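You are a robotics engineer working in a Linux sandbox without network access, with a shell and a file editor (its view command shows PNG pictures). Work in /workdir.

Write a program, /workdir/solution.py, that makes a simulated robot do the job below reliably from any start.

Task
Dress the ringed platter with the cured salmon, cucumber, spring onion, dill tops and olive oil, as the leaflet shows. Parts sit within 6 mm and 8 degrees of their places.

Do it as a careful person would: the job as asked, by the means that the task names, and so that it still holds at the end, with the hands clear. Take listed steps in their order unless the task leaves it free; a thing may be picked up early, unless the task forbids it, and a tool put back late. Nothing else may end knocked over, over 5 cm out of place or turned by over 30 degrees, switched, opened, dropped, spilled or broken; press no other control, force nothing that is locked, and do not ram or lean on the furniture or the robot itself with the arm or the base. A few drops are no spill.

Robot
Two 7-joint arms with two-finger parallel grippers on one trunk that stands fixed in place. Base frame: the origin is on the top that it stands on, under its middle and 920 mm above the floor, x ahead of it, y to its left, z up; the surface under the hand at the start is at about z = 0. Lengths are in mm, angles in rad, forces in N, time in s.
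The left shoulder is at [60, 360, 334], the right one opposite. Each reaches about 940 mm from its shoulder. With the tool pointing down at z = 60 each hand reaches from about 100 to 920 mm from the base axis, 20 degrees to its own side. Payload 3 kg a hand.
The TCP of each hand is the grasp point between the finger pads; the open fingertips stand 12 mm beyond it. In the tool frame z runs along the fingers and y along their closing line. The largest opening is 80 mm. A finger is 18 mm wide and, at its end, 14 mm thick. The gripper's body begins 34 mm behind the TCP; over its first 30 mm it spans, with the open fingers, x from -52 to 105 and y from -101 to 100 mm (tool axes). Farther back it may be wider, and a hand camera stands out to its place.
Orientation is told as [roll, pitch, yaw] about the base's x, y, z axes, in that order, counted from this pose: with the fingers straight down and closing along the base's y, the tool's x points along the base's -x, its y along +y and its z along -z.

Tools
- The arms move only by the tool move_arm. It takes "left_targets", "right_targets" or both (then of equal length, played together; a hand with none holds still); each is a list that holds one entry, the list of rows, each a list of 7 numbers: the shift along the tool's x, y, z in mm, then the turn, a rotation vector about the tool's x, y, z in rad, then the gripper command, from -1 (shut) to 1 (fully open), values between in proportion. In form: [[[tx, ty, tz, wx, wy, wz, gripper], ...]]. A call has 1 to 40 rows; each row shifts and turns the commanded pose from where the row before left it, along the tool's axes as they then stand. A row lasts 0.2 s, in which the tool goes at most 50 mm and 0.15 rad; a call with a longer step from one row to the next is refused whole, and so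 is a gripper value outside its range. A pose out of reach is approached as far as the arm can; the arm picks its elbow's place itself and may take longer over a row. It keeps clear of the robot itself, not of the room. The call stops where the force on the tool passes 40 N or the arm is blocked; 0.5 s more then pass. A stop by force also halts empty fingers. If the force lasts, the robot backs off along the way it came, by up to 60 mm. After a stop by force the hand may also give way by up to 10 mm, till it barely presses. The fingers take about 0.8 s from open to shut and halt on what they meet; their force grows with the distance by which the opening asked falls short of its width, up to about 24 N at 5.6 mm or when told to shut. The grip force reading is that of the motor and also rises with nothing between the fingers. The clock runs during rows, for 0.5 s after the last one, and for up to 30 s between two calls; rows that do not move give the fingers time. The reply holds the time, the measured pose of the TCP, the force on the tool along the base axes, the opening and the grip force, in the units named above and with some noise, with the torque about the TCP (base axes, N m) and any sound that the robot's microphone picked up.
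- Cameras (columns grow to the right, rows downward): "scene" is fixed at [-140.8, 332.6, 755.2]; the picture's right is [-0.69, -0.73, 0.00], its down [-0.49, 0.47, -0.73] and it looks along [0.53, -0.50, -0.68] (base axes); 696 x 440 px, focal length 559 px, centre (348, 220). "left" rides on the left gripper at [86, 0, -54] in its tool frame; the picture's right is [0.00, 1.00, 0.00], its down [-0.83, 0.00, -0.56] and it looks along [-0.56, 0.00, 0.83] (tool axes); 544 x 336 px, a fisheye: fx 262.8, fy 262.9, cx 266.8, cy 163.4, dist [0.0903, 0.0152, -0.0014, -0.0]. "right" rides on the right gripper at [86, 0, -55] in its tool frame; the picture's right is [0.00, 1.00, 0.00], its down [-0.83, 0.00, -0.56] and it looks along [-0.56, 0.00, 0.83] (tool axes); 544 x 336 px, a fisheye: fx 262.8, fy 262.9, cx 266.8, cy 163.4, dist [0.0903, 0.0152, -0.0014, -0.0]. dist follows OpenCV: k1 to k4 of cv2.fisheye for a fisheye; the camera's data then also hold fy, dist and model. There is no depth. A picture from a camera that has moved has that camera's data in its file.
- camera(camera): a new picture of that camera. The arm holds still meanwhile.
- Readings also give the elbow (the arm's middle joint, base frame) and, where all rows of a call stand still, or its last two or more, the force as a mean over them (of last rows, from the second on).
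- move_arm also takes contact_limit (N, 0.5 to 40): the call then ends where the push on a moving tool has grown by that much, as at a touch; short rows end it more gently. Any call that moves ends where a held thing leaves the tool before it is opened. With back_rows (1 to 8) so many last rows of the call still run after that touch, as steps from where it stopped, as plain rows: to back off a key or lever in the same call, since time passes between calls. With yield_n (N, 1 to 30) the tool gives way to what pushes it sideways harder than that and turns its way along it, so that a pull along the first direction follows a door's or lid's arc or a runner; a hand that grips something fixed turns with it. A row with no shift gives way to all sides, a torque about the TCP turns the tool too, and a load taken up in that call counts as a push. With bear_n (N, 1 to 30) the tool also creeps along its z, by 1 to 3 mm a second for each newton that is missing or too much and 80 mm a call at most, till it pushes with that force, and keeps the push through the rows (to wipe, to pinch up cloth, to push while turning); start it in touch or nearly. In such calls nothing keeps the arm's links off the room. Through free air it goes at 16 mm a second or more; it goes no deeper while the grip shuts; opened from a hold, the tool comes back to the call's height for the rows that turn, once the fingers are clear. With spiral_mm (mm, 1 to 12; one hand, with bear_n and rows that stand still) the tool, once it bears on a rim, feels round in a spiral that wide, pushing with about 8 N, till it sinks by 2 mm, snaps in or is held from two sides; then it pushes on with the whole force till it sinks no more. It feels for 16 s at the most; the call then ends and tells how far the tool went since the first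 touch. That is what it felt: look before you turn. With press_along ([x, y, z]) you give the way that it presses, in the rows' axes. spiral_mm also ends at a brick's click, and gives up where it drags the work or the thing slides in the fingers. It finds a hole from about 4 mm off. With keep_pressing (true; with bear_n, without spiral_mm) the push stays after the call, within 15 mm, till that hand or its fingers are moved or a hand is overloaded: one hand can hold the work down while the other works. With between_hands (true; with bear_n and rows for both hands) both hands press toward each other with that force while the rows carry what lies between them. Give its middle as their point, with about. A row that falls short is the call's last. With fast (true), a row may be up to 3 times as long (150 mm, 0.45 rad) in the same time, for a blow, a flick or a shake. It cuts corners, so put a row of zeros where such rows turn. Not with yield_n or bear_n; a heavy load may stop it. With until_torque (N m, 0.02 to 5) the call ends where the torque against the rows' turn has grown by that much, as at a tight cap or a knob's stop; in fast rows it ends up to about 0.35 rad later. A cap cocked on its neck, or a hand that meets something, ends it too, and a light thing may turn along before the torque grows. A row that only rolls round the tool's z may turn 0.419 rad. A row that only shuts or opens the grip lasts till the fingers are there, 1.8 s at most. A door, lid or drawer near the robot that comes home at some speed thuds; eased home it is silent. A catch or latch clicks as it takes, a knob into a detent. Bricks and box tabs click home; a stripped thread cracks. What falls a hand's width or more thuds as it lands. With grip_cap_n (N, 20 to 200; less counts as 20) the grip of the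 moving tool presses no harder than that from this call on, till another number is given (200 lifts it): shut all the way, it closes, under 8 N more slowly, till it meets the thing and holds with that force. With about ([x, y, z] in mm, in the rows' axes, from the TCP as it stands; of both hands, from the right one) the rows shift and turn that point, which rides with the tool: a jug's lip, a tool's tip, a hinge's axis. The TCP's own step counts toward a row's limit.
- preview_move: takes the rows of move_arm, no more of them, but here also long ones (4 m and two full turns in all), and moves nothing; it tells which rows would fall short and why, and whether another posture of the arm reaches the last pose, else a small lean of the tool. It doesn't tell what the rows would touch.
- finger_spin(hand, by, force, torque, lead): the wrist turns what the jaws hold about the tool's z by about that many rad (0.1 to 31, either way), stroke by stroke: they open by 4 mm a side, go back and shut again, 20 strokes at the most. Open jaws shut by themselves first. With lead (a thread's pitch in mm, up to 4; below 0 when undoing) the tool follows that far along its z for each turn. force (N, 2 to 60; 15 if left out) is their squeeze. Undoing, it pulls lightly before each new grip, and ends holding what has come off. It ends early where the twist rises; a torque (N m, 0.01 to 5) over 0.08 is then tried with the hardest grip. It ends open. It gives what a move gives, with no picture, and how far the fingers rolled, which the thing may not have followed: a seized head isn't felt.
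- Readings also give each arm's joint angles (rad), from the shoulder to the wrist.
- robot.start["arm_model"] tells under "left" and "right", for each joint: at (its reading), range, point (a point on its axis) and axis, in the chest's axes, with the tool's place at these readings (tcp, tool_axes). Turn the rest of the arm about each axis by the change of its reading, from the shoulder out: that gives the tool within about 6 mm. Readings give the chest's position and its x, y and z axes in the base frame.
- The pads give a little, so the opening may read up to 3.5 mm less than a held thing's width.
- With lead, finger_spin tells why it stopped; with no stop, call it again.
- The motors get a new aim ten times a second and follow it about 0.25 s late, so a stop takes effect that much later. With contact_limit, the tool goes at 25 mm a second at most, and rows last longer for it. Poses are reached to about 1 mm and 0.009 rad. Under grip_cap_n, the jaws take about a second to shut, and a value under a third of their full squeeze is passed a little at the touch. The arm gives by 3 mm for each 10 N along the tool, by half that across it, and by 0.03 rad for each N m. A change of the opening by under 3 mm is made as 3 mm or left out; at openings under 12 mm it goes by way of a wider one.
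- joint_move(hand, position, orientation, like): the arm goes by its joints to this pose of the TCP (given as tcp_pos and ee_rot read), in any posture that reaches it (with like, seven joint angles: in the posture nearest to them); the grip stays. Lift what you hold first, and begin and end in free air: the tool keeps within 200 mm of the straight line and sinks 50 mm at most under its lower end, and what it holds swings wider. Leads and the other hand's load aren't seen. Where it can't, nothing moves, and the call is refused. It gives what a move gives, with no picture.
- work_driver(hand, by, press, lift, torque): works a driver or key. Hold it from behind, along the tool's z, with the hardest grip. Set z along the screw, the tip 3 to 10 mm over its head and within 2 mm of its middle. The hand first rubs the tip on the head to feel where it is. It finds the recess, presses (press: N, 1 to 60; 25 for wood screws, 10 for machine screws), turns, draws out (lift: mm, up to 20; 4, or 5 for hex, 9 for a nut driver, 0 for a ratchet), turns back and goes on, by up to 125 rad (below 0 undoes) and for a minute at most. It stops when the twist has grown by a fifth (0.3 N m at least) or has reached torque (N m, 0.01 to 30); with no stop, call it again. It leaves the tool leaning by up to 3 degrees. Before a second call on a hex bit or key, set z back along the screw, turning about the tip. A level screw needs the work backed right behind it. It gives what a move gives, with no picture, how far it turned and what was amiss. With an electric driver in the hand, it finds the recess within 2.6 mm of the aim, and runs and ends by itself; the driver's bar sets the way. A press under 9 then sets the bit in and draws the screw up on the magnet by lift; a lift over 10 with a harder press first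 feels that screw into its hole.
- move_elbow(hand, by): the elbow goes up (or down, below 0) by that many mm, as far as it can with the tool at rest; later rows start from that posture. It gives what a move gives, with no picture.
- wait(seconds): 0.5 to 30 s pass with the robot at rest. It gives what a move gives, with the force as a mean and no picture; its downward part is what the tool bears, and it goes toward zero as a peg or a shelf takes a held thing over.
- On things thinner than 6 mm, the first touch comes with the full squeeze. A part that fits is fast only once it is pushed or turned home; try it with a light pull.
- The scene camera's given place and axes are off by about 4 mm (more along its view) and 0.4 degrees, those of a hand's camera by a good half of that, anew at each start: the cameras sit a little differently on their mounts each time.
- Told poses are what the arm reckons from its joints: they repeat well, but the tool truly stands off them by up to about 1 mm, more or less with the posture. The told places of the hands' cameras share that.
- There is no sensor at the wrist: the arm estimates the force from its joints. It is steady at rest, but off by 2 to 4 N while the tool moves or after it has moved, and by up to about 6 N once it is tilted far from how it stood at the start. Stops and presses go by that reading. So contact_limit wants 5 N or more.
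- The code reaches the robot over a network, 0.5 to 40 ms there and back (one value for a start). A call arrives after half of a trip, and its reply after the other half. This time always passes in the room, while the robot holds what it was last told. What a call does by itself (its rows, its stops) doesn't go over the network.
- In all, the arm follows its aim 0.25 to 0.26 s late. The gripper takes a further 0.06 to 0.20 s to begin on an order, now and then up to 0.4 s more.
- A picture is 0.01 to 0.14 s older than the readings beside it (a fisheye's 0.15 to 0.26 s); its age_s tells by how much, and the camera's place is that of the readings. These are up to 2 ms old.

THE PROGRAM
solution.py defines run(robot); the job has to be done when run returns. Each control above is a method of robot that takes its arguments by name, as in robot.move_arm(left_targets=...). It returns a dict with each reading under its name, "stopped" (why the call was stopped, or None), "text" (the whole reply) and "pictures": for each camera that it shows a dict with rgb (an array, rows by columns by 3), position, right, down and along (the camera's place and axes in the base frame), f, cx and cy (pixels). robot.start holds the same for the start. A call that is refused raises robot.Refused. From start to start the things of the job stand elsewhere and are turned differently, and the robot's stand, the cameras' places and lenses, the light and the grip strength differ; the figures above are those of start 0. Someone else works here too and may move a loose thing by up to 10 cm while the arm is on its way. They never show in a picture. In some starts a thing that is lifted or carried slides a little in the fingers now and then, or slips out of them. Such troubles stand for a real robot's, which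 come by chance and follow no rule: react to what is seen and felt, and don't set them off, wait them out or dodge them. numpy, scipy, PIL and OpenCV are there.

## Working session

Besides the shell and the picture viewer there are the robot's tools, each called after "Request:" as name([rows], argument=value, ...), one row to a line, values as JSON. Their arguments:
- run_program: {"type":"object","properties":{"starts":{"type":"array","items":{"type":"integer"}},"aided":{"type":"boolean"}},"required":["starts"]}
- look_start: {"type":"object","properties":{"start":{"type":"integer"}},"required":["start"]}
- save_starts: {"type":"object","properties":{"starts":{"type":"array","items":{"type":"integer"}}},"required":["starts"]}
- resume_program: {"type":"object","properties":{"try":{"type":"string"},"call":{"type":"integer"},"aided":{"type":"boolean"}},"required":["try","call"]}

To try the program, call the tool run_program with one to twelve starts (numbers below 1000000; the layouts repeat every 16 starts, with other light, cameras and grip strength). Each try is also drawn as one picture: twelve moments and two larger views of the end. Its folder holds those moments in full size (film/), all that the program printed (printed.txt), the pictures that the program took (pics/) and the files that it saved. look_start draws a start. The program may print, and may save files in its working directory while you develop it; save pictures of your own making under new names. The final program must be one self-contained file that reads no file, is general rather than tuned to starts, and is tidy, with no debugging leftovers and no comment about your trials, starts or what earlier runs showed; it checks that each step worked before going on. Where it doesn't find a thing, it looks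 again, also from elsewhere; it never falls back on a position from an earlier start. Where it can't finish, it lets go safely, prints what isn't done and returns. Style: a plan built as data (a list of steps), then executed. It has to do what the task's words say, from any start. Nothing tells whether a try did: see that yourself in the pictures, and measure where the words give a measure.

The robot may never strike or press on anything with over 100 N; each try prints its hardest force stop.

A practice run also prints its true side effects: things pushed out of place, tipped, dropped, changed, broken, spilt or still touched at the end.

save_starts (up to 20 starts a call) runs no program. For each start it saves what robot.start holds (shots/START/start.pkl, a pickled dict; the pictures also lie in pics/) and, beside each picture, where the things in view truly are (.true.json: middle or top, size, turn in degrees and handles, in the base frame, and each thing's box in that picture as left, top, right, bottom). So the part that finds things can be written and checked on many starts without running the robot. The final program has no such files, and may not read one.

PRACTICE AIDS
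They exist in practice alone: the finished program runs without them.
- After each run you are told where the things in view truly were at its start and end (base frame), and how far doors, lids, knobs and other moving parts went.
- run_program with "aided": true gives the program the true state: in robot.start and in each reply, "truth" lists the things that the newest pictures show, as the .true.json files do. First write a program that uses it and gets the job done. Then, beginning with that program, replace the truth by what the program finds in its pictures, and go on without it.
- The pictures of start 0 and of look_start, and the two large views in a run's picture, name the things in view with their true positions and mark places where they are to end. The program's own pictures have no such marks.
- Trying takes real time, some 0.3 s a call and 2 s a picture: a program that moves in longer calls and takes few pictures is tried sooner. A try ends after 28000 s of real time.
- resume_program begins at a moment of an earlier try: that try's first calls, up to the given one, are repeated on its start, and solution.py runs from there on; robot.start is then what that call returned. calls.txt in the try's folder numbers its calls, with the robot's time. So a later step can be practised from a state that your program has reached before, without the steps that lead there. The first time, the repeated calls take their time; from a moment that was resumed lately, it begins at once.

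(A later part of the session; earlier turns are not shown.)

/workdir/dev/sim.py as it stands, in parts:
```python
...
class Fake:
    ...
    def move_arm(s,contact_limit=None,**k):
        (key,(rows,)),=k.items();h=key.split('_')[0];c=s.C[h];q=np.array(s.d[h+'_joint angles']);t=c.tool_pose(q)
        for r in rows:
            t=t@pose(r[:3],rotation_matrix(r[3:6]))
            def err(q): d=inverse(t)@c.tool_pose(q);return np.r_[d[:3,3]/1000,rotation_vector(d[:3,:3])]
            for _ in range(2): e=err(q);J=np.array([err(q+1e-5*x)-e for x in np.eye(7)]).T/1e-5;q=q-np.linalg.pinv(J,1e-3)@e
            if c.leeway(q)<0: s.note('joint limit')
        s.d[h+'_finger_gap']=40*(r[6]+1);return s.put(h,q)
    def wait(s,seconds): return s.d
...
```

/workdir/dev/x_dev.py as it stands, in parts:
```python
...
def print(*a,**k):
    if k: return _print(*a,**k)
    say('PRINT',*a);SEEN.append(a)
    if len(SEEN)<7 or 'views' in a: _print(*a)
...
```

```bash
cd /workdir/runs; (sed -n 3,9p 012_start5/dev.txt; sed -n 3,16p 012_start1/dev.txt; sed -n '3,$p' 012_start3/dev.txt) | grep -v "setback in\|cannot set\|Not done" | cut -c1-170 | sed 's/  */ /g; s/\[ /[/g'
```

```text
 132 v25 inspect dish [304.7 -310.5 21.5] t0 n 16
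 132 v25 plan right Seat cost 0.4 lean -6 axis -6 h 22 off 0 w 48.0
 140 v26 fit take moved [0. -0.1 -0. ] 0 deg a0.63 dish [304.7 -310.5 21.5] t0 
 146 v26 lower [0.4 -0.4 0.7] F 0.1
 147 v26 squeeze ask 45.7 gap 47.9 F 18.4
 131 v25 inspect dish [446.8 -310. 13.5] t0 n 16
 131 v25 plan right Seat cost 0.0 lean 6 axis 6 h 22 off 0 w 48.0
 135 v26 fit take moved [-0.3 0.4 -0. ] 0 deg a0.54 dish [446.5 -309.7 13.5] t0 
 140 v26 lower [0.3 -0.1 0. ] F 0.0
 141 v26 squeeze ask 45.7 gap 48.5 F 18.3
 153 v28 fit line_up moved [-0.9 -0.1 -0.3] 2 deg a0.52 dish [350. -120.9 76.9] t2 [0.1 -0.2 -0.1] [0.1 0.5 0. ]
 157 v30 fit line_up moved [-1.9 -2.8 0.6] 4 deg a0.54 dish [348.2 -122.9 32.8] t4 [0.5 -0.3 -0.4] [0.1 0.5 0. ]
 160 v32 fit line_up moved [-5.3 0.5 0.7] 7 deg a0.76 dish [345.3 -119.9 33.3] t7 [0.3 -0.3 -0.3] [0.1 0.5 0.1]
 163 v34 fit line_up moved [1. 0.7 -0.2] 10 deg a0.11 dish [351.3 -119.4 32.5] t10 [0.3 -0.3 -0.2] [0.1 0.4 -0. ]
 165 v34 STOP move_arm stopped in row 3 (right hand): the force on the tool changed by as much as was asked; the commanded pose now lies on the row's line, as far alo
 165 v34 lower [0.1 0.3 3. ] F 17.9
 166 v34 PRINT the olive oil dish on the middle ring: it stopped 3 mm above its seat
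 131 v25 inspect dish [356.8 -316.1 21.5] t0 n 16
 131 v25 plan right Seat cost 0.9 lean 6 axis 6 h 22 off 0 w 48.0
 135 v26 fit take moved [0.6 0.3 -0. ] 0 deg a0.63 dish [357.4 -315.7 21.5] t0 
 140 v26 lower [0.2 -1. 0.1] F 0.2
 141 v26 squeeze ask 45.7 gap 47.9 F 19.5
 151 v28 fit line_up moved [-0.2 -0.9 -0.9] 2 deg a0.53 dish [345.6 -125.5 77.2] t2 [0.2 -0. 0.1] [0.8 0.7 1.6]
 155 v30 fit line_up moved [-1.8 -1. 1. ] 2 deg a0.57 dish [345. -125.8 32.9] t2 [0.7 -0.5 -0.1] [0.8 0.7 1.6]
 157 v30 STOP move_arm stopped in row 2 (right hand): the force on the tool changed by as much as was asked; the commanded pose now lies on the row's line, as far alo
 157 v30 lower [-0.6 0.3 0.4] F 19.8
 163 v32 fit verify moved [1. 1.6 -0. ] 0 deg a0.56 dish [346.9 -122.8 22.5] t0 [0.5 -0.3 0.3] [0.7 0.6 1.5]
 167 v32 == the cucumber cup on ring 1
 178 v35 inspect cup [422.8 61.6 13. ] t0 | err [-1.2 0.6 -0. ] T0 n 16
 178 v35 plan right Seat cost 0.1 lean 0 axis -0 h 21 off 0 w 46.0
 187 v36 fit take moved [-1.2 -1. 0. ] 0 deg a0.91 cup [421.7 60.6 13. ] t0 | err [-2.3 -0.4 -0. ] T0
 192 v36 lower [0.5 0.1 0.2] F 0.0
 194 v36 STOP move_arm stopped in row 2 (right hand): the held thing left the tool; the commanded pose is now the measured one
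 194 v36 squeeze ask 44.1 gap 42.0 F 30.8
 204 v38 fit line_up moved [0.9 -1. -0.4] 1 deg a0.67 cup [415.9 -126. 76.8] t1 | err [-0.1 -1. -0.2] T0 [1.1 -0.1 0.4] [0.3 0.1 1. ]
 208 v40 fit line_up moved [0.6 0.1 -0. ] 1 deg a0.76 cup [414.6 -124.3 31.9] t1 | err [0.6 -1.3 -0.1] T1 [0.8 -0.6 0.1] [0.4 0. 1.1]
 210 v40 lower [0.1 -0.2 0.4] F 30.6
 216 v42 fit verify moved [-0.7 0.3 0. ] 0 deg a0.66 cup [413.3 -124.2 22. ] t0 | err [0.3 -0.2 0. ] T0 [0.8 -0.3 0.5] [0.3 0. 1. ]
 220 v42 == the cucumber cup on ring 3
 232 v45 inspect cup [211.1 31.3 21. ] t0 | err [-0.9 0.3 -0. ] T0 n 16
 232 v45 plan right Seat cost 0.0 lean -0 axis 0 h 21 off 0 w 46.0
 240 v46 fit take moved [-0.1 -1. -0. ] 0 deg a0.80 cup [211. 30.3 21. ] t0 | err [-1. -0.7 -0. ] T0
 245 v46 lower [-0. -0.1 0.3] F 0.0
 248 v46 squeeze ask 44.1 gap 44.8 F 8.1
 258 v48 fit line_up moved [0.9 -1.1 -0.6] 1 deg a0.90 cup [312.7 -66.7 77.8] t1 | err [-0.3 -0.7 0.8] T0 [0.2 0.4 1. ] [1.3 0.7 0.8]
 261 v50 fit line_up moved [0.1 0.3 -0.5] 0 deg a0.65 cup [312.6 -65.4 30.4] t0 | err [-0.4 -0.4 -0.6] T1 [0.6 0.4 0.6] [1.3 0.9 0.8]
 264 v50 STOP move_arm stopped in row 3 (right hand): the force on the tool changed by as much as was asked; the commanded pose now lies on the row's line, as far alo
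 264 v50 lower [-0.3 -0.1 -0. ] F 8.3
 270 v52 fit verify moved [-0.5 -0.2 -0. ] 0 deg a0.64 cup [311.4 -65.8 22. ] t0 | err [-0.6 0.2 -0. ] T0 [0.4 0.5 1.1] [1.2 0.8 0.9]
 275 v52 == the cucumber cup on ring 5
 294 v55 inspect cup [211.7 95.6 21. ] t0 | err [-0.3 0.6 0. ] T0 n 16
 294 v55 plan right Seat cost 0.0 lean -0 axis -0 h 21 off 0 w 46.0
 307 v56 fit take moved [-0.7 -1.2 -0. ] 0 deg a0.73 cup [211. 94.4 21. ] t0 | err [-1. -0.6 0. ] T0
 314 v56 lower [-0.7 -0.2 0.7] F 0.1
 316 v56 STOP move_arm stopped in row 2 (right hand): the held thing left the tool; the commanded pose is now the measured one
 316 v56 squeeze ask 44.3 gap 42.7 F 32.9
 331 v58 fit line_up moved [-2.9 0.2 -1.6] 3 deg a0.66 cup [311.6 -183.7 76.4] t3 | err [-1.4 -0.7 -0.6] T0 [3. 0.1 1. ] [0.4 0.2 0.4]
 335 v60 fit line_up moved [1.1 0.5 0.7] 2 deg a0.69 cup [312.7 -183. 32.1] t2 | err [-1.3 -0. 0.1] T4 [2.6 -0.1 0.4] [0.5 0.3 0.4]
 338 v60 STOP move_arm stopped in row 3 (right hand): the force on the tool changed by as much as was asked; the commanded pose now lies on the row's line, as far alo
 338 v60 lower [-0. -0.7 0.4] F 32.5
 343 v62 fit verify moved [0.6 -0.7 0. ] 0 deg a0.64 cup [312.6 -184. 22. ] t0 | err [-0.4 1. 0. ] T0 [2.8 0.2 1.2] [0.5 0.3 0.4]
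 349 v62 == the cucumber curl on ring 2
 360 v65 inspect curl [173.4 -91. 13.5] t0 | err [-1.6 -1. -0.5] T0 n 16
 360 v65 plan right Seat cost 1.3 lean 12 axis 12 h 23 off 0 w 44.5
 364 v66 fit take moved [0.7 0.8 -0. ] 0 deg a0.95 curl [174.1 -90.2 13.5] t0 | err [-0.9 -0.2 -0.5] T0
 370 v66 lower [0.3 0.1 -0.1] F 0.1
 371 v66 STOP move_arm stopped in row 1 (right hand): the held thing left the tool; the commanded pose is now the measured one
 371 v66 squeeze ask 43.6 gap 41.6 F 31.9
 384 v68 fit line_up moved [-0.2 0.9 0.6] 2 deg a0.69 curl [380.6 -65.5 78.4] t2 | err [-0.4 0.5 0.4] T0 [0.4 -0.2 0.4] [0.2 0.3 0.8]
 388 v70 fit line_up moved [0.4 -0.4 -0.4] 1 deg a0.80 curl [379.9 -65.6 32.5] t1 | err [-0.1 0.4 0.5] T2 [0.3 -0.2 0.5] [0.2 0.6 1. ]
 389 v70 STOP move_arm stopped in row 3 (right hand): the force on the tool changed by as much as was asked; the commanded pose now lies on the row's line, as far alo
 389 v70 lower [0.1 0.3 1.3] F 31.4
 395 v72 fit verify moved [0.2 0.1 0. ] 0 deg a0.68 curl [380.2 -65.5 22.5] t0 | err [-0.8 0.5 -0.5] T0 [0.3 -0.1 0.7] [0.2 0.3 0.7]
 400 v72 == the cucumber curl on ring 4
 416 v75 inspect curl [313.3 158.8 20.7] t19 | err [0.3 0.8 1.7] T18 n 16
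 416 v75 plan right Seat cost 1.2 lean -14 axis 6 h 23 off 0 w 44.5
 429 v76 fit take moved [0.4 -0.2 -0. ] 0 deg a0.75 curl [313.7 158.6 20.7] t19 | err [0.7 0.6 1.7] T18
 435 v76 STOP move_arm stopped in row 10 (right hand): the force on the tool changed by as much as was asked; the commanded pose now lies on the row's line, as far al
 435 v76 lower [0.1 2.3 11.8] F 0.1
 436 v76 PRINT the cucumber curl on ring 4: the fingers met something on their way to the cucumber curl
 457 v79 inspect curl [431.1 153.7 13.5] t0 | err [-0.9 0.7 -0.5] T0 n 16
 457 v79 plan right Seat cost 0.6 lean 12 axis 12 h 23 off 0 w 44.5
 470 v80 fit take moved [-0.4 0.9 -0. ] 0 deg a0.91 curl [430.8 154.6 13.5] t0 | err [-1.2 1.6 -0.5] T0
 475 v80 lower [-0.2 0. -0. ] F 0.1
 476 v80 STOP move_arm stopped in row 1 (right hand): the held thing left the tool; the commanded pose is now the measured one
 476 v80 squeeze ask 43.6 gap 41.6 F 31.6
 490 v82 fit line_up moved [0.1 0.2 0.3] 3 deg a0.66 curl [277.9 -124.4 78.3] t3 | err [-0.1 0.6 0.3] T0 [0.1 -0.1 0.7] [0.3 0.1 0. ]
 494 v84 fit line_up moved [0.7 0.1 -1.2] 2 deg a0.66 curl [278.3 -123.9 31.3] t3 | err [0.3 1.1 0.3] T2 [-0.2 0.1 0.9] [0.5 0.1 -0.1]
 496 v84 STOP move_arm stopped in row 3 (right hand): the force on the tool changed by as much as was asked; the commanded pose now lies on the row's line, as far alo
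 496 v84 lower [0.2 -0.4 1.5] F 31.4
 501 v86 fit verify moved [0.1 -1.2 -0. ] 0 deg a0.65 curl [278. -125.6 22.5] t0 | err [0. 0.4 -0.5] T0 [-0.1 0.1 0.5] [0.3 0.2 0. ]
 509 v86 == the cucumber curl on ring 6
 527 v89 inspect curl [313.4 159.1 21. ] t20 | err [0.4 1.1 2. ] T18 n 16
 527 v89 plan right Seat cost 1.3 lean 20 axis 0 h 23 off 0 w 44.5
 540 v90 fit take moved [-1.9 -1.1 0. ] 0 deg a0.86 curl [311.5 158. 21. ] t20 | err [-1.5 -0. 2. ] T18
 546 v90 STOP move_arm stopped in row 10 (right hand): the force on the tool changed by as much as was asked; the commanded pose now lies on the row's line, as far al
 546 v90 lower [1.1 2.9 10.8] F 0.4
 548 v90 PRINT the cucumber curl on ring 6: the fingers met something on their way to the cucumber curl
 565 v93 inspect curl [313.3 158.9 20.7] t19 | err [0.3 0.9 1.7] T18 n 16
 565 v93 plan right Seat cost 1.9 lean 19 axis -0 h 23 off 0 w 44.5
 579 v94 fit take moved [-0.2 -1.8 -0. ] 0 deg a0.85 curl [313.1 157.2 20.7] t19 | err [0.1 -0.8 1.7] T18
 584 v94 lower [0.5 0.4 0.2] F 0.0
 587 v94 squeeze ask 42.0 gap 42.7 F 4.5
 599 v96 fit line_up moved [0.7 0.3 -0.7] 6 deg a0.92 curl [381.4 -182.4 76.9] t5 | err [-0.6 0.6 0.9] T2 [0.5 0.1 -0.3] [-0.4 0.2 0.1]
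 603 v98 fit line_up moved [0. -0.4 -0.6] 1 deg a0.65 curl [380.2 -183.2 31.5] t1 | err [0.2 -0.2 0.5] T3 [0.5 0.2 -0.1] [-0.4 0.2 0.2]
 605 v98 STOP move_arm stopped in row 3 (right hand): the force on the tool changed by as much as was asked; the commanded pose now lies on the row's line, as far alo
 605 v98 lower [-0.2 -0.5 1.1] F 4.1
 610 v100 fit verify moved [-0.6 -0.6 0. ] 0 deg a0.66 curl [379.4 -183.9 22.5] t0 | err [-0.6 0.1 -0.5] T0 [0.6 0.1 0.2] [-0.4 0.2 0.1]
 615 v100 == the salmon roll on ring 1
 628 v103 inspect roll [481. -317.3 15. ] t0 | err [-0. -0.3 -0. ] T0 n 16
 628 v103 plan right Seat cost 2.3 lean 0 axis 0 h 31 off 0 w 27.5
 634 v104 fit take moved [-0.8 -0.2 0. ] 0 deg a0.88 roll [480.2 -317.5 15. ] t0 | err [-0.8 -0.5 -0. ] T0
 639 v104 lower [0.4 -0.3 0.2] F 0.0
 643 v104 STOP move_arm stopped in row 2 (right hand): the held thing left the tool; the commanded pose is now the measured one
 644 v104 STOP move_arm stopped in row 2 (right hand): the held thing left the tool; the commanded pose is now the measured one
 644 v104 squeeze ask 21.0 gap 20.6 F 4.9
 656 v106 fit line_up moved [-1.1 0.1 1.9] 4 deg a0.74 roll [413.7 -124.7 89.6] t5 | err [-0.3 0.3 1.6] T0 [0.7 -0.2 0.1] [-0. -0. 1.3]
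 660 v108 fit line_up moved [0.4 -0.3 0.6] 5 deg a0.66 roll [413.8 -124.9 58. ] t5 | err [-0.2 1.1 2. ] T4 [1.1 -0.2 -0.1] [0. -0.1 1.2]
 663 v110 fit line_up moved [-0.3 -0. 0.2] 3 deg a0.64 roll [412.3 -124.7 56.8] t3 | err [-0.7 0.3 1.8] T8 [1.3 -0.3 -0.4] [0. -0. 1.4]
 666 v110 STOP move_arm stopped in row 5 (right hand): the force on the tool changed by as much as was asked; the commanded pose now lies on the row's line, as far al
 666 v110 lower [0.6 -0.1 4. ] F 4.8
 668 v110 PRINT the salmon roll on ring 1: it stopped 4 mm above its seat
 678 v110 STOP move_arm stopped in row 5 (right hand): the force on the tool changed by as much as was asked; the commanded pose now lies on the row's line, as far al
 678 v110 lower [0.5 0.4 0.6] F 4.7
 681 v110 == the salmon roll on ring 3
 690 v113 inspect roll [316.1 -366.8 23. ] t0 | err [0.1 0.2 -0. ] T0 n 16
 690 v113 plan right Seat cost 2.8 lean 0 axis 0 h 31 off 0 w 27.5
 698 v114 fit take moved [-0.6 1.2 -0. ] 0 deg a0.85 roll [315.5 -365.6 23. ] t0 | err [-0.5 1.4 -0. ] T0
 704 v114 lower [-0.4 0.1 0.8] F 0.1
 707 v114 STOP move_arm stopped in row 2 (right hand): the held thing left the tool; the commanded pose is now the measured one
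 708 v114 STOP move_arm stopped in row 2 (right hand): the held thing left the tool; the commanded pose is now the measured one
 710 v114 squeeze ask 19.9 gap 18.9 F 4.4
 723 v116 fit line_up moved [0.1 2.4 1.1] 3 deg a0.55 roll [312. -62.9 90.6] t4 | err [-2. 2.1 1.6] T0 [-0.1 -0.2 1.2] [-0. 0. -0.6]
 726 v118 fit line_up moved [0.2 -0.7 -0.2] 3 deg a0.60 roll [310.7 -66.4 56.3] t3 | err [-2.3 1.6 1.3] T3 [-0. -0.1 1. ] [0. 0. -0.6]
 730 v118 STOP move_arm stopped in row 5 (right hand): the force on the tool changed by as much as was asked; the commanded pose now lies on the row's line, as far al
 730 v118 lower [-0.4 0.1 1.7] F 4.5
 736 v120 fit verify moved [-0.6 -1.7 -0. ] 0 deg a0.47 roll [310.8 -67.5 33. ] t0 | err [-2.2 0.5 -0. ] T0 [-0.3 0.1 0.7] [0. -0.1 -0.7]
 741 v120 == the salmon roll on ring 5
 749 v123 inspect roll [233.9 -406.6 23. ] t0 | err [-1.1 0.4 -0. ] T0 n 16
 749 v123 plan right Seat cost 3.6 lean -6 axis -6 h 31 off 0 w 27.5
 761 v124 fit take moved [-0.2 1.3 -0. ] 0 deg a0.85 roll [233.6 -405.4 23. ] t0 | err [-1.4 1.6 -0. ] T0
 766 v124 lower [0.4 0.3 0. ] F 0.0
 768 v124 squeeze ask 24.5 gap 25.2 F 3.8
 781 v126 fit line_up moved [-1. -1. 1.9] 7 deg a0.71 roll [314.1 -183.7 90.1] t7 | err [0.1 -0.7 2.1] T0 [2.5 1. 0.2] [0.6 0.3 0.7]
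 785 v128 fit line_up moved [0.2 0.4 -0.1] 4 deg a0.75 roll [313.1 -184.1 56.4] t4 | err [0.1 -0.1 1.4] T7 [2.7 0.2 -0.3] [0.6 0.3 0.6]
 788 v128 STOP move_arm stopped in row 5 (right hand): the force on the tool changed by as much as was asked; the commanded pose now lies on the row's line, as far al
 788 v128 lower [-0.7 -0.1 3.2] F 4.6
 790 v128 PRINT the salmon roll on ring 5: it stopped 3 mm above its seat
 795 v128 PRINT Stopping: a hand cannot get rid of its part
 795 v128 PRINT 128 views 747 s
```

```bash
cd /workdir; awk '($2>368&&$2<373)||($2>638&&$2<646)||($2>191&&$2<195)' runs/012_start3/calls.txt | tr '\n' ';'; cat > solution.py <<'E'
def run(robot):
    def g(*gaps,**k):
        d=robot.move_arm(right_targets=[[[0,0,0,0,0,0,x/40-1] for x in gaps]],**k)
        print(gaps,k or '','t',d['time'],'gap',d['right_finger_gap'],'F',d['right_grip_force'],(d['stopped'] or '')[:58]);return d
    def w():
        d=robot.wait(seconds=1);print('   wait gap',d['right_finger_gap'],'F',d['right_grip_force'])
    print(robot.start['right_finger_gap'])
    d=g(43.64);print(d['text'][-300:]);w()
    for a in (45,44.4,44,43.6,43.2,42.6,42,41,40):
        g(54);g(a)
    g(54);g(44.5);g(44);g(43);g(42.5);g(42);g(41.4);w();g(43);g(44);g(46);g(54)
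E
```

```text
132 191.7 s move_arm;133 192.6 s move_arm;134 194.3 s move_arm;271 368.8 s move_arm;272 369.5 s move_arm;273 370.7 s move_arm;274 372.4 s move_arm;457 639.2 s move_arm;458 640.2 s move_arm;459 641.5 s move_arm;460 642.9 s move_arm;461 644.1 s move_arm;462 645.9 s move_arm;
```

```bash
cd /workdir; cat solution.py; wc -l dev/src/*.py dev/*.py
```

```text
def run(robot):
    def g(*gaps,**k):
        d=robot.move_arm(right_targets=[[[0,0,0,0,0,0,x/40-1] for x in gaps]],**k)
        print(gaps,k or '','t',d['time'],'gap',d['right_finger_gap'],'F',d['right_grip_force'],(d['stopped'] or '')[:58]);return d
    def w():
        d=robot.wait(seconds=1);print('   wait gap',d['right_finger_gap'],'F',d['right_grip_force'])
    print(robot.start['right_finger_gap'])
    d=g(43.64);print(d['text'][-300:]);w()
    for a in (45,44.4,44,43.6,43.2,42.6,42,41,40):
        g(54);g(a)
    g(54);g(44.5);g(44);g(43);g(42.5);g(42);g(41.4);w();g(43);g(44);g(46);g(54)
    24 dev/src/00_head.py
   103 dev/src/10_geom.py
   150 dev/src/20_chain.py
   196 dev/src/30_scene.py
   138 dev/src/40_view.py
   171 dev/src/50_counter.py
   136 dev/src/52_fit.py
   224 dev/src/54_detect.py
   321 dev/src/60_arm.py
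   245 dev/src/70_grasp.py
   152 dev/src/80_lookout.py
   230 dev/src/85_cook.py
    31 dev/base.py
    24 dev/cam.py
    62 dev/data.py
     9 dev/ed.py
    20 dev/fake.py
    25 dev/kin0.py
    27 dev/kin1.py
  2112 dev/lib.py
     9 dev/mont.py
    25 dev/rl.py
     6 dev/show.py
    55 dev/sim.py
    13 dev/t1.py
    40 dev/t10.py
    37 dev/t11.py
    25 dev/t12.py
    10 dev/t13.py
    11 dev/t14.py
    11 dev/t15.py
     8 dev/t16.py
     8 dev/t2.py
    19 dev/t3.py
    32 dev/t4.py
    16 dev/t5.py
    14 dev/t6.py
    18 dev/t7.py
    10 dev/t8.py
    16 dev/t9.py
    11 dev/topmap.py
    44 dev/x_cal.py
    50 dev/x_cal2.py
    43 dev/x_collect.py
    63 dev/x_dev.py
  4994 total
```

Request:
resume_program(try="012_start3", call=272)

```text
start 3: the program ran to its end; ended at 408 s after 32 calls; force stops 0; side effects: none; picture: runs/013_start3/film.png
truly, at the start (base frame, mm): ringed platter middle [346.0, -125.0, 7.0], turned -90.0 degrees; cucumber cup middle [424.0, 61.0, 13.0], turned 153.0 degrees; salmon roll middle [481.0, -317.0, 15.0], turned -171.0 degrees; dill top middle [588.0, 167.0, 6.0], turned -166.0 degrees; cucumber ribbon curl middle [432.0, 153.0, 14.0], turned -95.0 degrees; spring onion brush middle [495.0, 138.0, 37.0], turned -90.0 degrees; cucumber cup middle [212.0, 95.0, 21.0], turned -65.0 degrees; salmon roll middle [235.0, -407.0, 23.0], turned 20.0 degrees; dill top middle [359.0, 98.0, 6.0], turned -152.0 degrees; cucumber ribbon curl middle [313.0, 158.0, 19.0], turned -178.0 degrees; spring onion brush middle [495.0, 74.0, 37.0], turned -90.0 degrees; cucumber cup middle [212.0, 31.0, 21.0], turned -40.0 degrees; salmon roll middle [316.0, -367.0, 23.0], turned -130.0 degrees; dill top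 middle [356.0, 30.0, 6.0], turned -147.0 degrees; cucumber ribbon curl middle [175.0, -90.0, 14.0], turned -85.0 degrees; spring onion brush middle [495.0, 10.0, 37.0], turned -90.0 degrees
truly, at the end (base frame, mm): ringed platter middle [346.0, -125.0, 7.0], turned -90.0 degrees; cucumber cup middle [413.0, -124.0, 22.0], turned 171.0 degrees; dill top middle [588.0, 167.0, 6.0], turned -166.0 degrees; cucumber ribbon curl middle [432.0, 153.0, 14.0], turned -95.0 degrees; spring onion brush middle [495.0, 138.0, 37.0], turned -90.0 degrees; cucumber cup middle [313.0, -185.0, 22.0], turned 53.0 degrees; dill top middle [359.0, 98.0, 6.0], turned -152.0 degrees; cucumber ribbon curl middle [313.0, 158.0, 19.0], turned -178.0 degrees; spring onion brush middle [495.0, 74.0, 37.0], turned -90.0 degrees; cucumber cup middle [312.0, -66.0, 22.0], turned -94.0 degrees; dill top middle [356.0, 30.0, 6.0], turned -147.0 degrees; cucumber ribbon curl middle [175.0, -90.0, 14.0], turned -86.0 degrees; spring onion brush middle [495.0, 10.0, 37.0], turned -90.0 degrees; olive oil dish middle [348.0, -123.0, 23.0], turned -71.0 degrees; vegetable board middle [242.0, 95.0, 4.0], turned -90.0 degrees; garnish block middle [495.0, 90.0, 12.0], turned -90.0 degrees
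54.6
(43.64,)  t 370.7 gap 41.6 F 32.0 stopped in row 1 (right hand): the held thing left the too
ht_elbow: [141.9, -230.1, 622.0]
right joints allow a turn about the tool's z of: [3.491, -3.665]
chest position: [0.0, -0.1, 333.9]
chest axes: [[1.0, 0.0, 0.0], [0.0, 1.0, 0.0], [0.0, 0.0, 1.0]]
stopped in row 1 (right hand): the held thing left the tool; the commanded pose is now the measured one
   wait gap 41.6 F 32.2
(54,)  t 373.1 gap 53.9 F 0.0 
(45,)  t 374.1 gap 45.1 F 0.8 
(54,)  t 375.0 gap 53.9 F 0.0 
(44.4,)  t 375.9 gap 44.4 F 2.3 
(54,)  t 376.8 gap 53.5 F 0.0 
(44,)  t 377.7 gap 44.4 F 3.5 
(54,)  t 378.6 gap 54.2 F 0.0 
(43.6,)  t 379.6 gap 44.4 F 3.4 
(54,)  t 380.5 gap 54.2 F 0.1 
(43.2,)  t 381.8 gap 42.3 F 34.3 stopped in row 1 (right hand): the held thing left the too
(54,)  t 382.7 gap 53.9 F 0.0 
(42.6,)  t 383.9 gap 43.8 F 9.1 
(54,)  t 384.8 gap 53.5 F 0.0 
(42,)  t 385.7 gap 43.4 F 10.7 
(54,)  t 386.8 gap 54.6 F 0.1 
(41,)  t 387.9 gap 43.0 F 15.0 
(54,)  t 388.8 gap 54.2 F 0.2 
(40,)  t 390.5 gap 42.7 F 20.6 
(54,)  t 391.4 gap 53.5 F 0.1 
(44.5,)  t 396.9 gap 44.8 F 0.7 
(44,)  t 397.8 gap 42.0 F 30.5 stopped in row 1 (right hand): the held thing left the too
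(43,)  t 399.1 gap 44.1 F 5.5 
(42.5,)  t 400.0 gap 43.8 F 10.1 
(42,)  t 400.7 gap 43.8 F 9.6 
(41.4,)  t 401.9 gap 43.0 F 14.0 
   wait gap 43.0 F 14.5
(43,)  t 404.6 gap 41.6 F 33.7 
(44,)  t 406.4 gap 44.4 F 3.0 
(46,)  t 407.1 gap 44.4 F 3.5 
(54,)  t 408.0 gap 54.6 F 0.1
```

```bash
cd /workdir; sed -n 450,475p runs/012_start3/calls.txt | cut -c1-200; cat > solution.py <<'EOF'
def run(robot):
    s=robot.start
    side='right' if abs(s['right_finger_gap']-37.5)<2 else 'left'
    def g(*gaps,**k):
        d=robot.move_arm(**{side+'_targets':[[[0,0,0,0,0,0,x/40-1] for x in gaps]]},**k)
        print(gaps,k or '','t',d['time'],'gap',d[side+'_finger_gap'],'F',d[side+'_grip_force'],(d['stopped'] or '')[30:58]);return d
    def o():
        robot.move_arm(**{side+'_targets':[[[0,0,0,0,0,0,38/40-1]]]})
    print(side,s[side+'_finger_gap'])
    for a in (24,24,24,23.5,23.5,23,23,24.5,24.5,25,25,25.5,26,26.5,27,27.5):
        g(a);o()
EOF
```

```text
450 628.3 s wait
451 628.3 s camera
452 633.3 s joint_move
453 634.3 s wait
454 634.4 s camera
455 636.0 s move_arm
456 636.9 s move_arm
457 639.2 s move_arm
458 640.2 s move_arm
459 641.5 s move_arm
460 642.9 s move_arm
461 644.1 s move_arm
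462 645.9 s move_arm
463 648.1 s joint_move
464 651.3 s joint_move
465 654.3 s joint_move
466 655.3 s wait
467 655.3 s camera
468 656.4 s wait
469 656.4 s camera
470 657.6 s move_arm
471 658.6 s wait
472 658.7 s camera
473 659.7 s wait
474 659.7 s camera
475 660.8 s move_arm
```

Request:
resume_program(try="012_start3", call=457)

```text
start 3: the program ran to its end; ended at 671 s after 32 calls; force stops 0; side effects: bites roll0 broken; picture: runs/014_start3/film.png
truly, at the start (base frame, mm): ringed platter middle [346.0, -125.0, 7.0], turned -90.0 degrees; cucumber cup middle [424.0, 61.0, 13.0], turned 153.0 degrees; salmon roll middle [481.0, -317.0, 15.0], turned -171.0 degrees; dill top middle [588.0, 167.0, 6.0], turned -166.0 degrees; cucumber ribbon curl middle [432.0, 153.0, 14.0], turned -95.0 degrees; spring onion brush middle [495.0, 138.0, 37.0], turned -90.0 degrees; cucumber cup middle [212.0, 95.0, 21.0], turned -65.0 degrees; salmon roll middle [235.0, -407.0, 23.0], turned 20.0 degrees; dill top middle [359.0, 98.0, 6.0], turned -152.0 degrees; cucumber ribbon curl middle [313.0, 158.0, 19.0], turned -178.0 degrees; spring onion brush middle [495.0, 74.0, 37.0], turned -90.0 degrees; cucumber cup middle [212.0, 31.0, 21.0], turned -40.0 degrees; salmon roll middle [316.0, -367.0, 23.0], turned -130.0 degrees; dill top middle [356.0, 30.0, 6.0], turned -147.0 degrees; cucumber ribbon curl middle [175.0, -90.0, 14.0], turned -85.0 degrees; spring onion brush middle [495.0, 10.0, 37.0], turned -90.0 degrees
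truly, at the end (base frame, mm): ringed platter middle [346.0, -125.0, 7.0], turned -90.0 degrees; cucumber cup middle [413.0, -124.0, 22.0], turned 171.0 degrees; salmon roll middle [482.0, -319.0, 15.0], turned -167.0 degrees; dill top middle [588.0, 167.0, 6.0], turned -166.0 degrees; cucumber ribbon curl middle [278.0, -126.0, 23.0], turned -176.0 degrees; spring onion brush middle [495.0, 138.0, 37.0], turned -90.0 degrees; cucumber cup middle [313.0, -185.0, 22.0], turned 53.0 degrees; salmon roll middle [235.0, -407.0, 23.0], turned 20.0 degrees; dill top middle [359.0, 98.0, 6.0], turned -152.0 degrees; cucumber ribbon curl middle [380.0, -184.0, 23.0], turned 167.0 degrees; spring onion brush middle [495.0, 74.0, 37.0], turned -90.0 degrees; cucumber cup middle [312.0, -66.0, 22.0], turned -94.0 degrees; salmon roll middle [316.0, -367.0, 23.0], turned -130.0 degrees; dill top middle [356.0, 30.0, 6.0], turned -147.0 degrees; cucumber ribbon curl middle [381.0, -66.0, 23.0], turned -139.0 degrees; spring onion brush middle [495.0, 10.0, 37.0], turned -90.0 degrees
right 37.1
(24,)  t 640.3 gap 23.4 F 6.2  the held thing left the too
(24,)  t 642.5 gap 24.1 F 4.5  the held thing left the too
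(24,)  t 644.4 gap 23.4 F 5.3  the held thing left the too
(23.5,)  t 646.5 gap 23.4 F 0.0  the held thing left the too
(23.5,)  t 648.1 gap 23.8 F 1.4 
(23,)  t 649.9 gap 22.8 F 1.7 
(23,)  t 652.5 gap 23.1 F 0.6 
(24.5,)  t 654.7 gap 24.1 F 0.0 
(24.5,)  t 656.7 gap 24.1 F 0.2 
(25,)  t 658.6 gap 25.2 F 0.2 
(25,)  t 660.4 gap 25.2 F 0.1 
(25.5,)  t 662.4 gap 25.2 F 0.1 
(26,)  t 664.3 gap 26.2 F 0.1 
(26.5,)  t 666.1 gap 26.2 F 0.1 
(27,)  t 667.9 gap 27.3 F 0.1 
(27.5,)  t 669.8 gap 27.3 F 0.0
```

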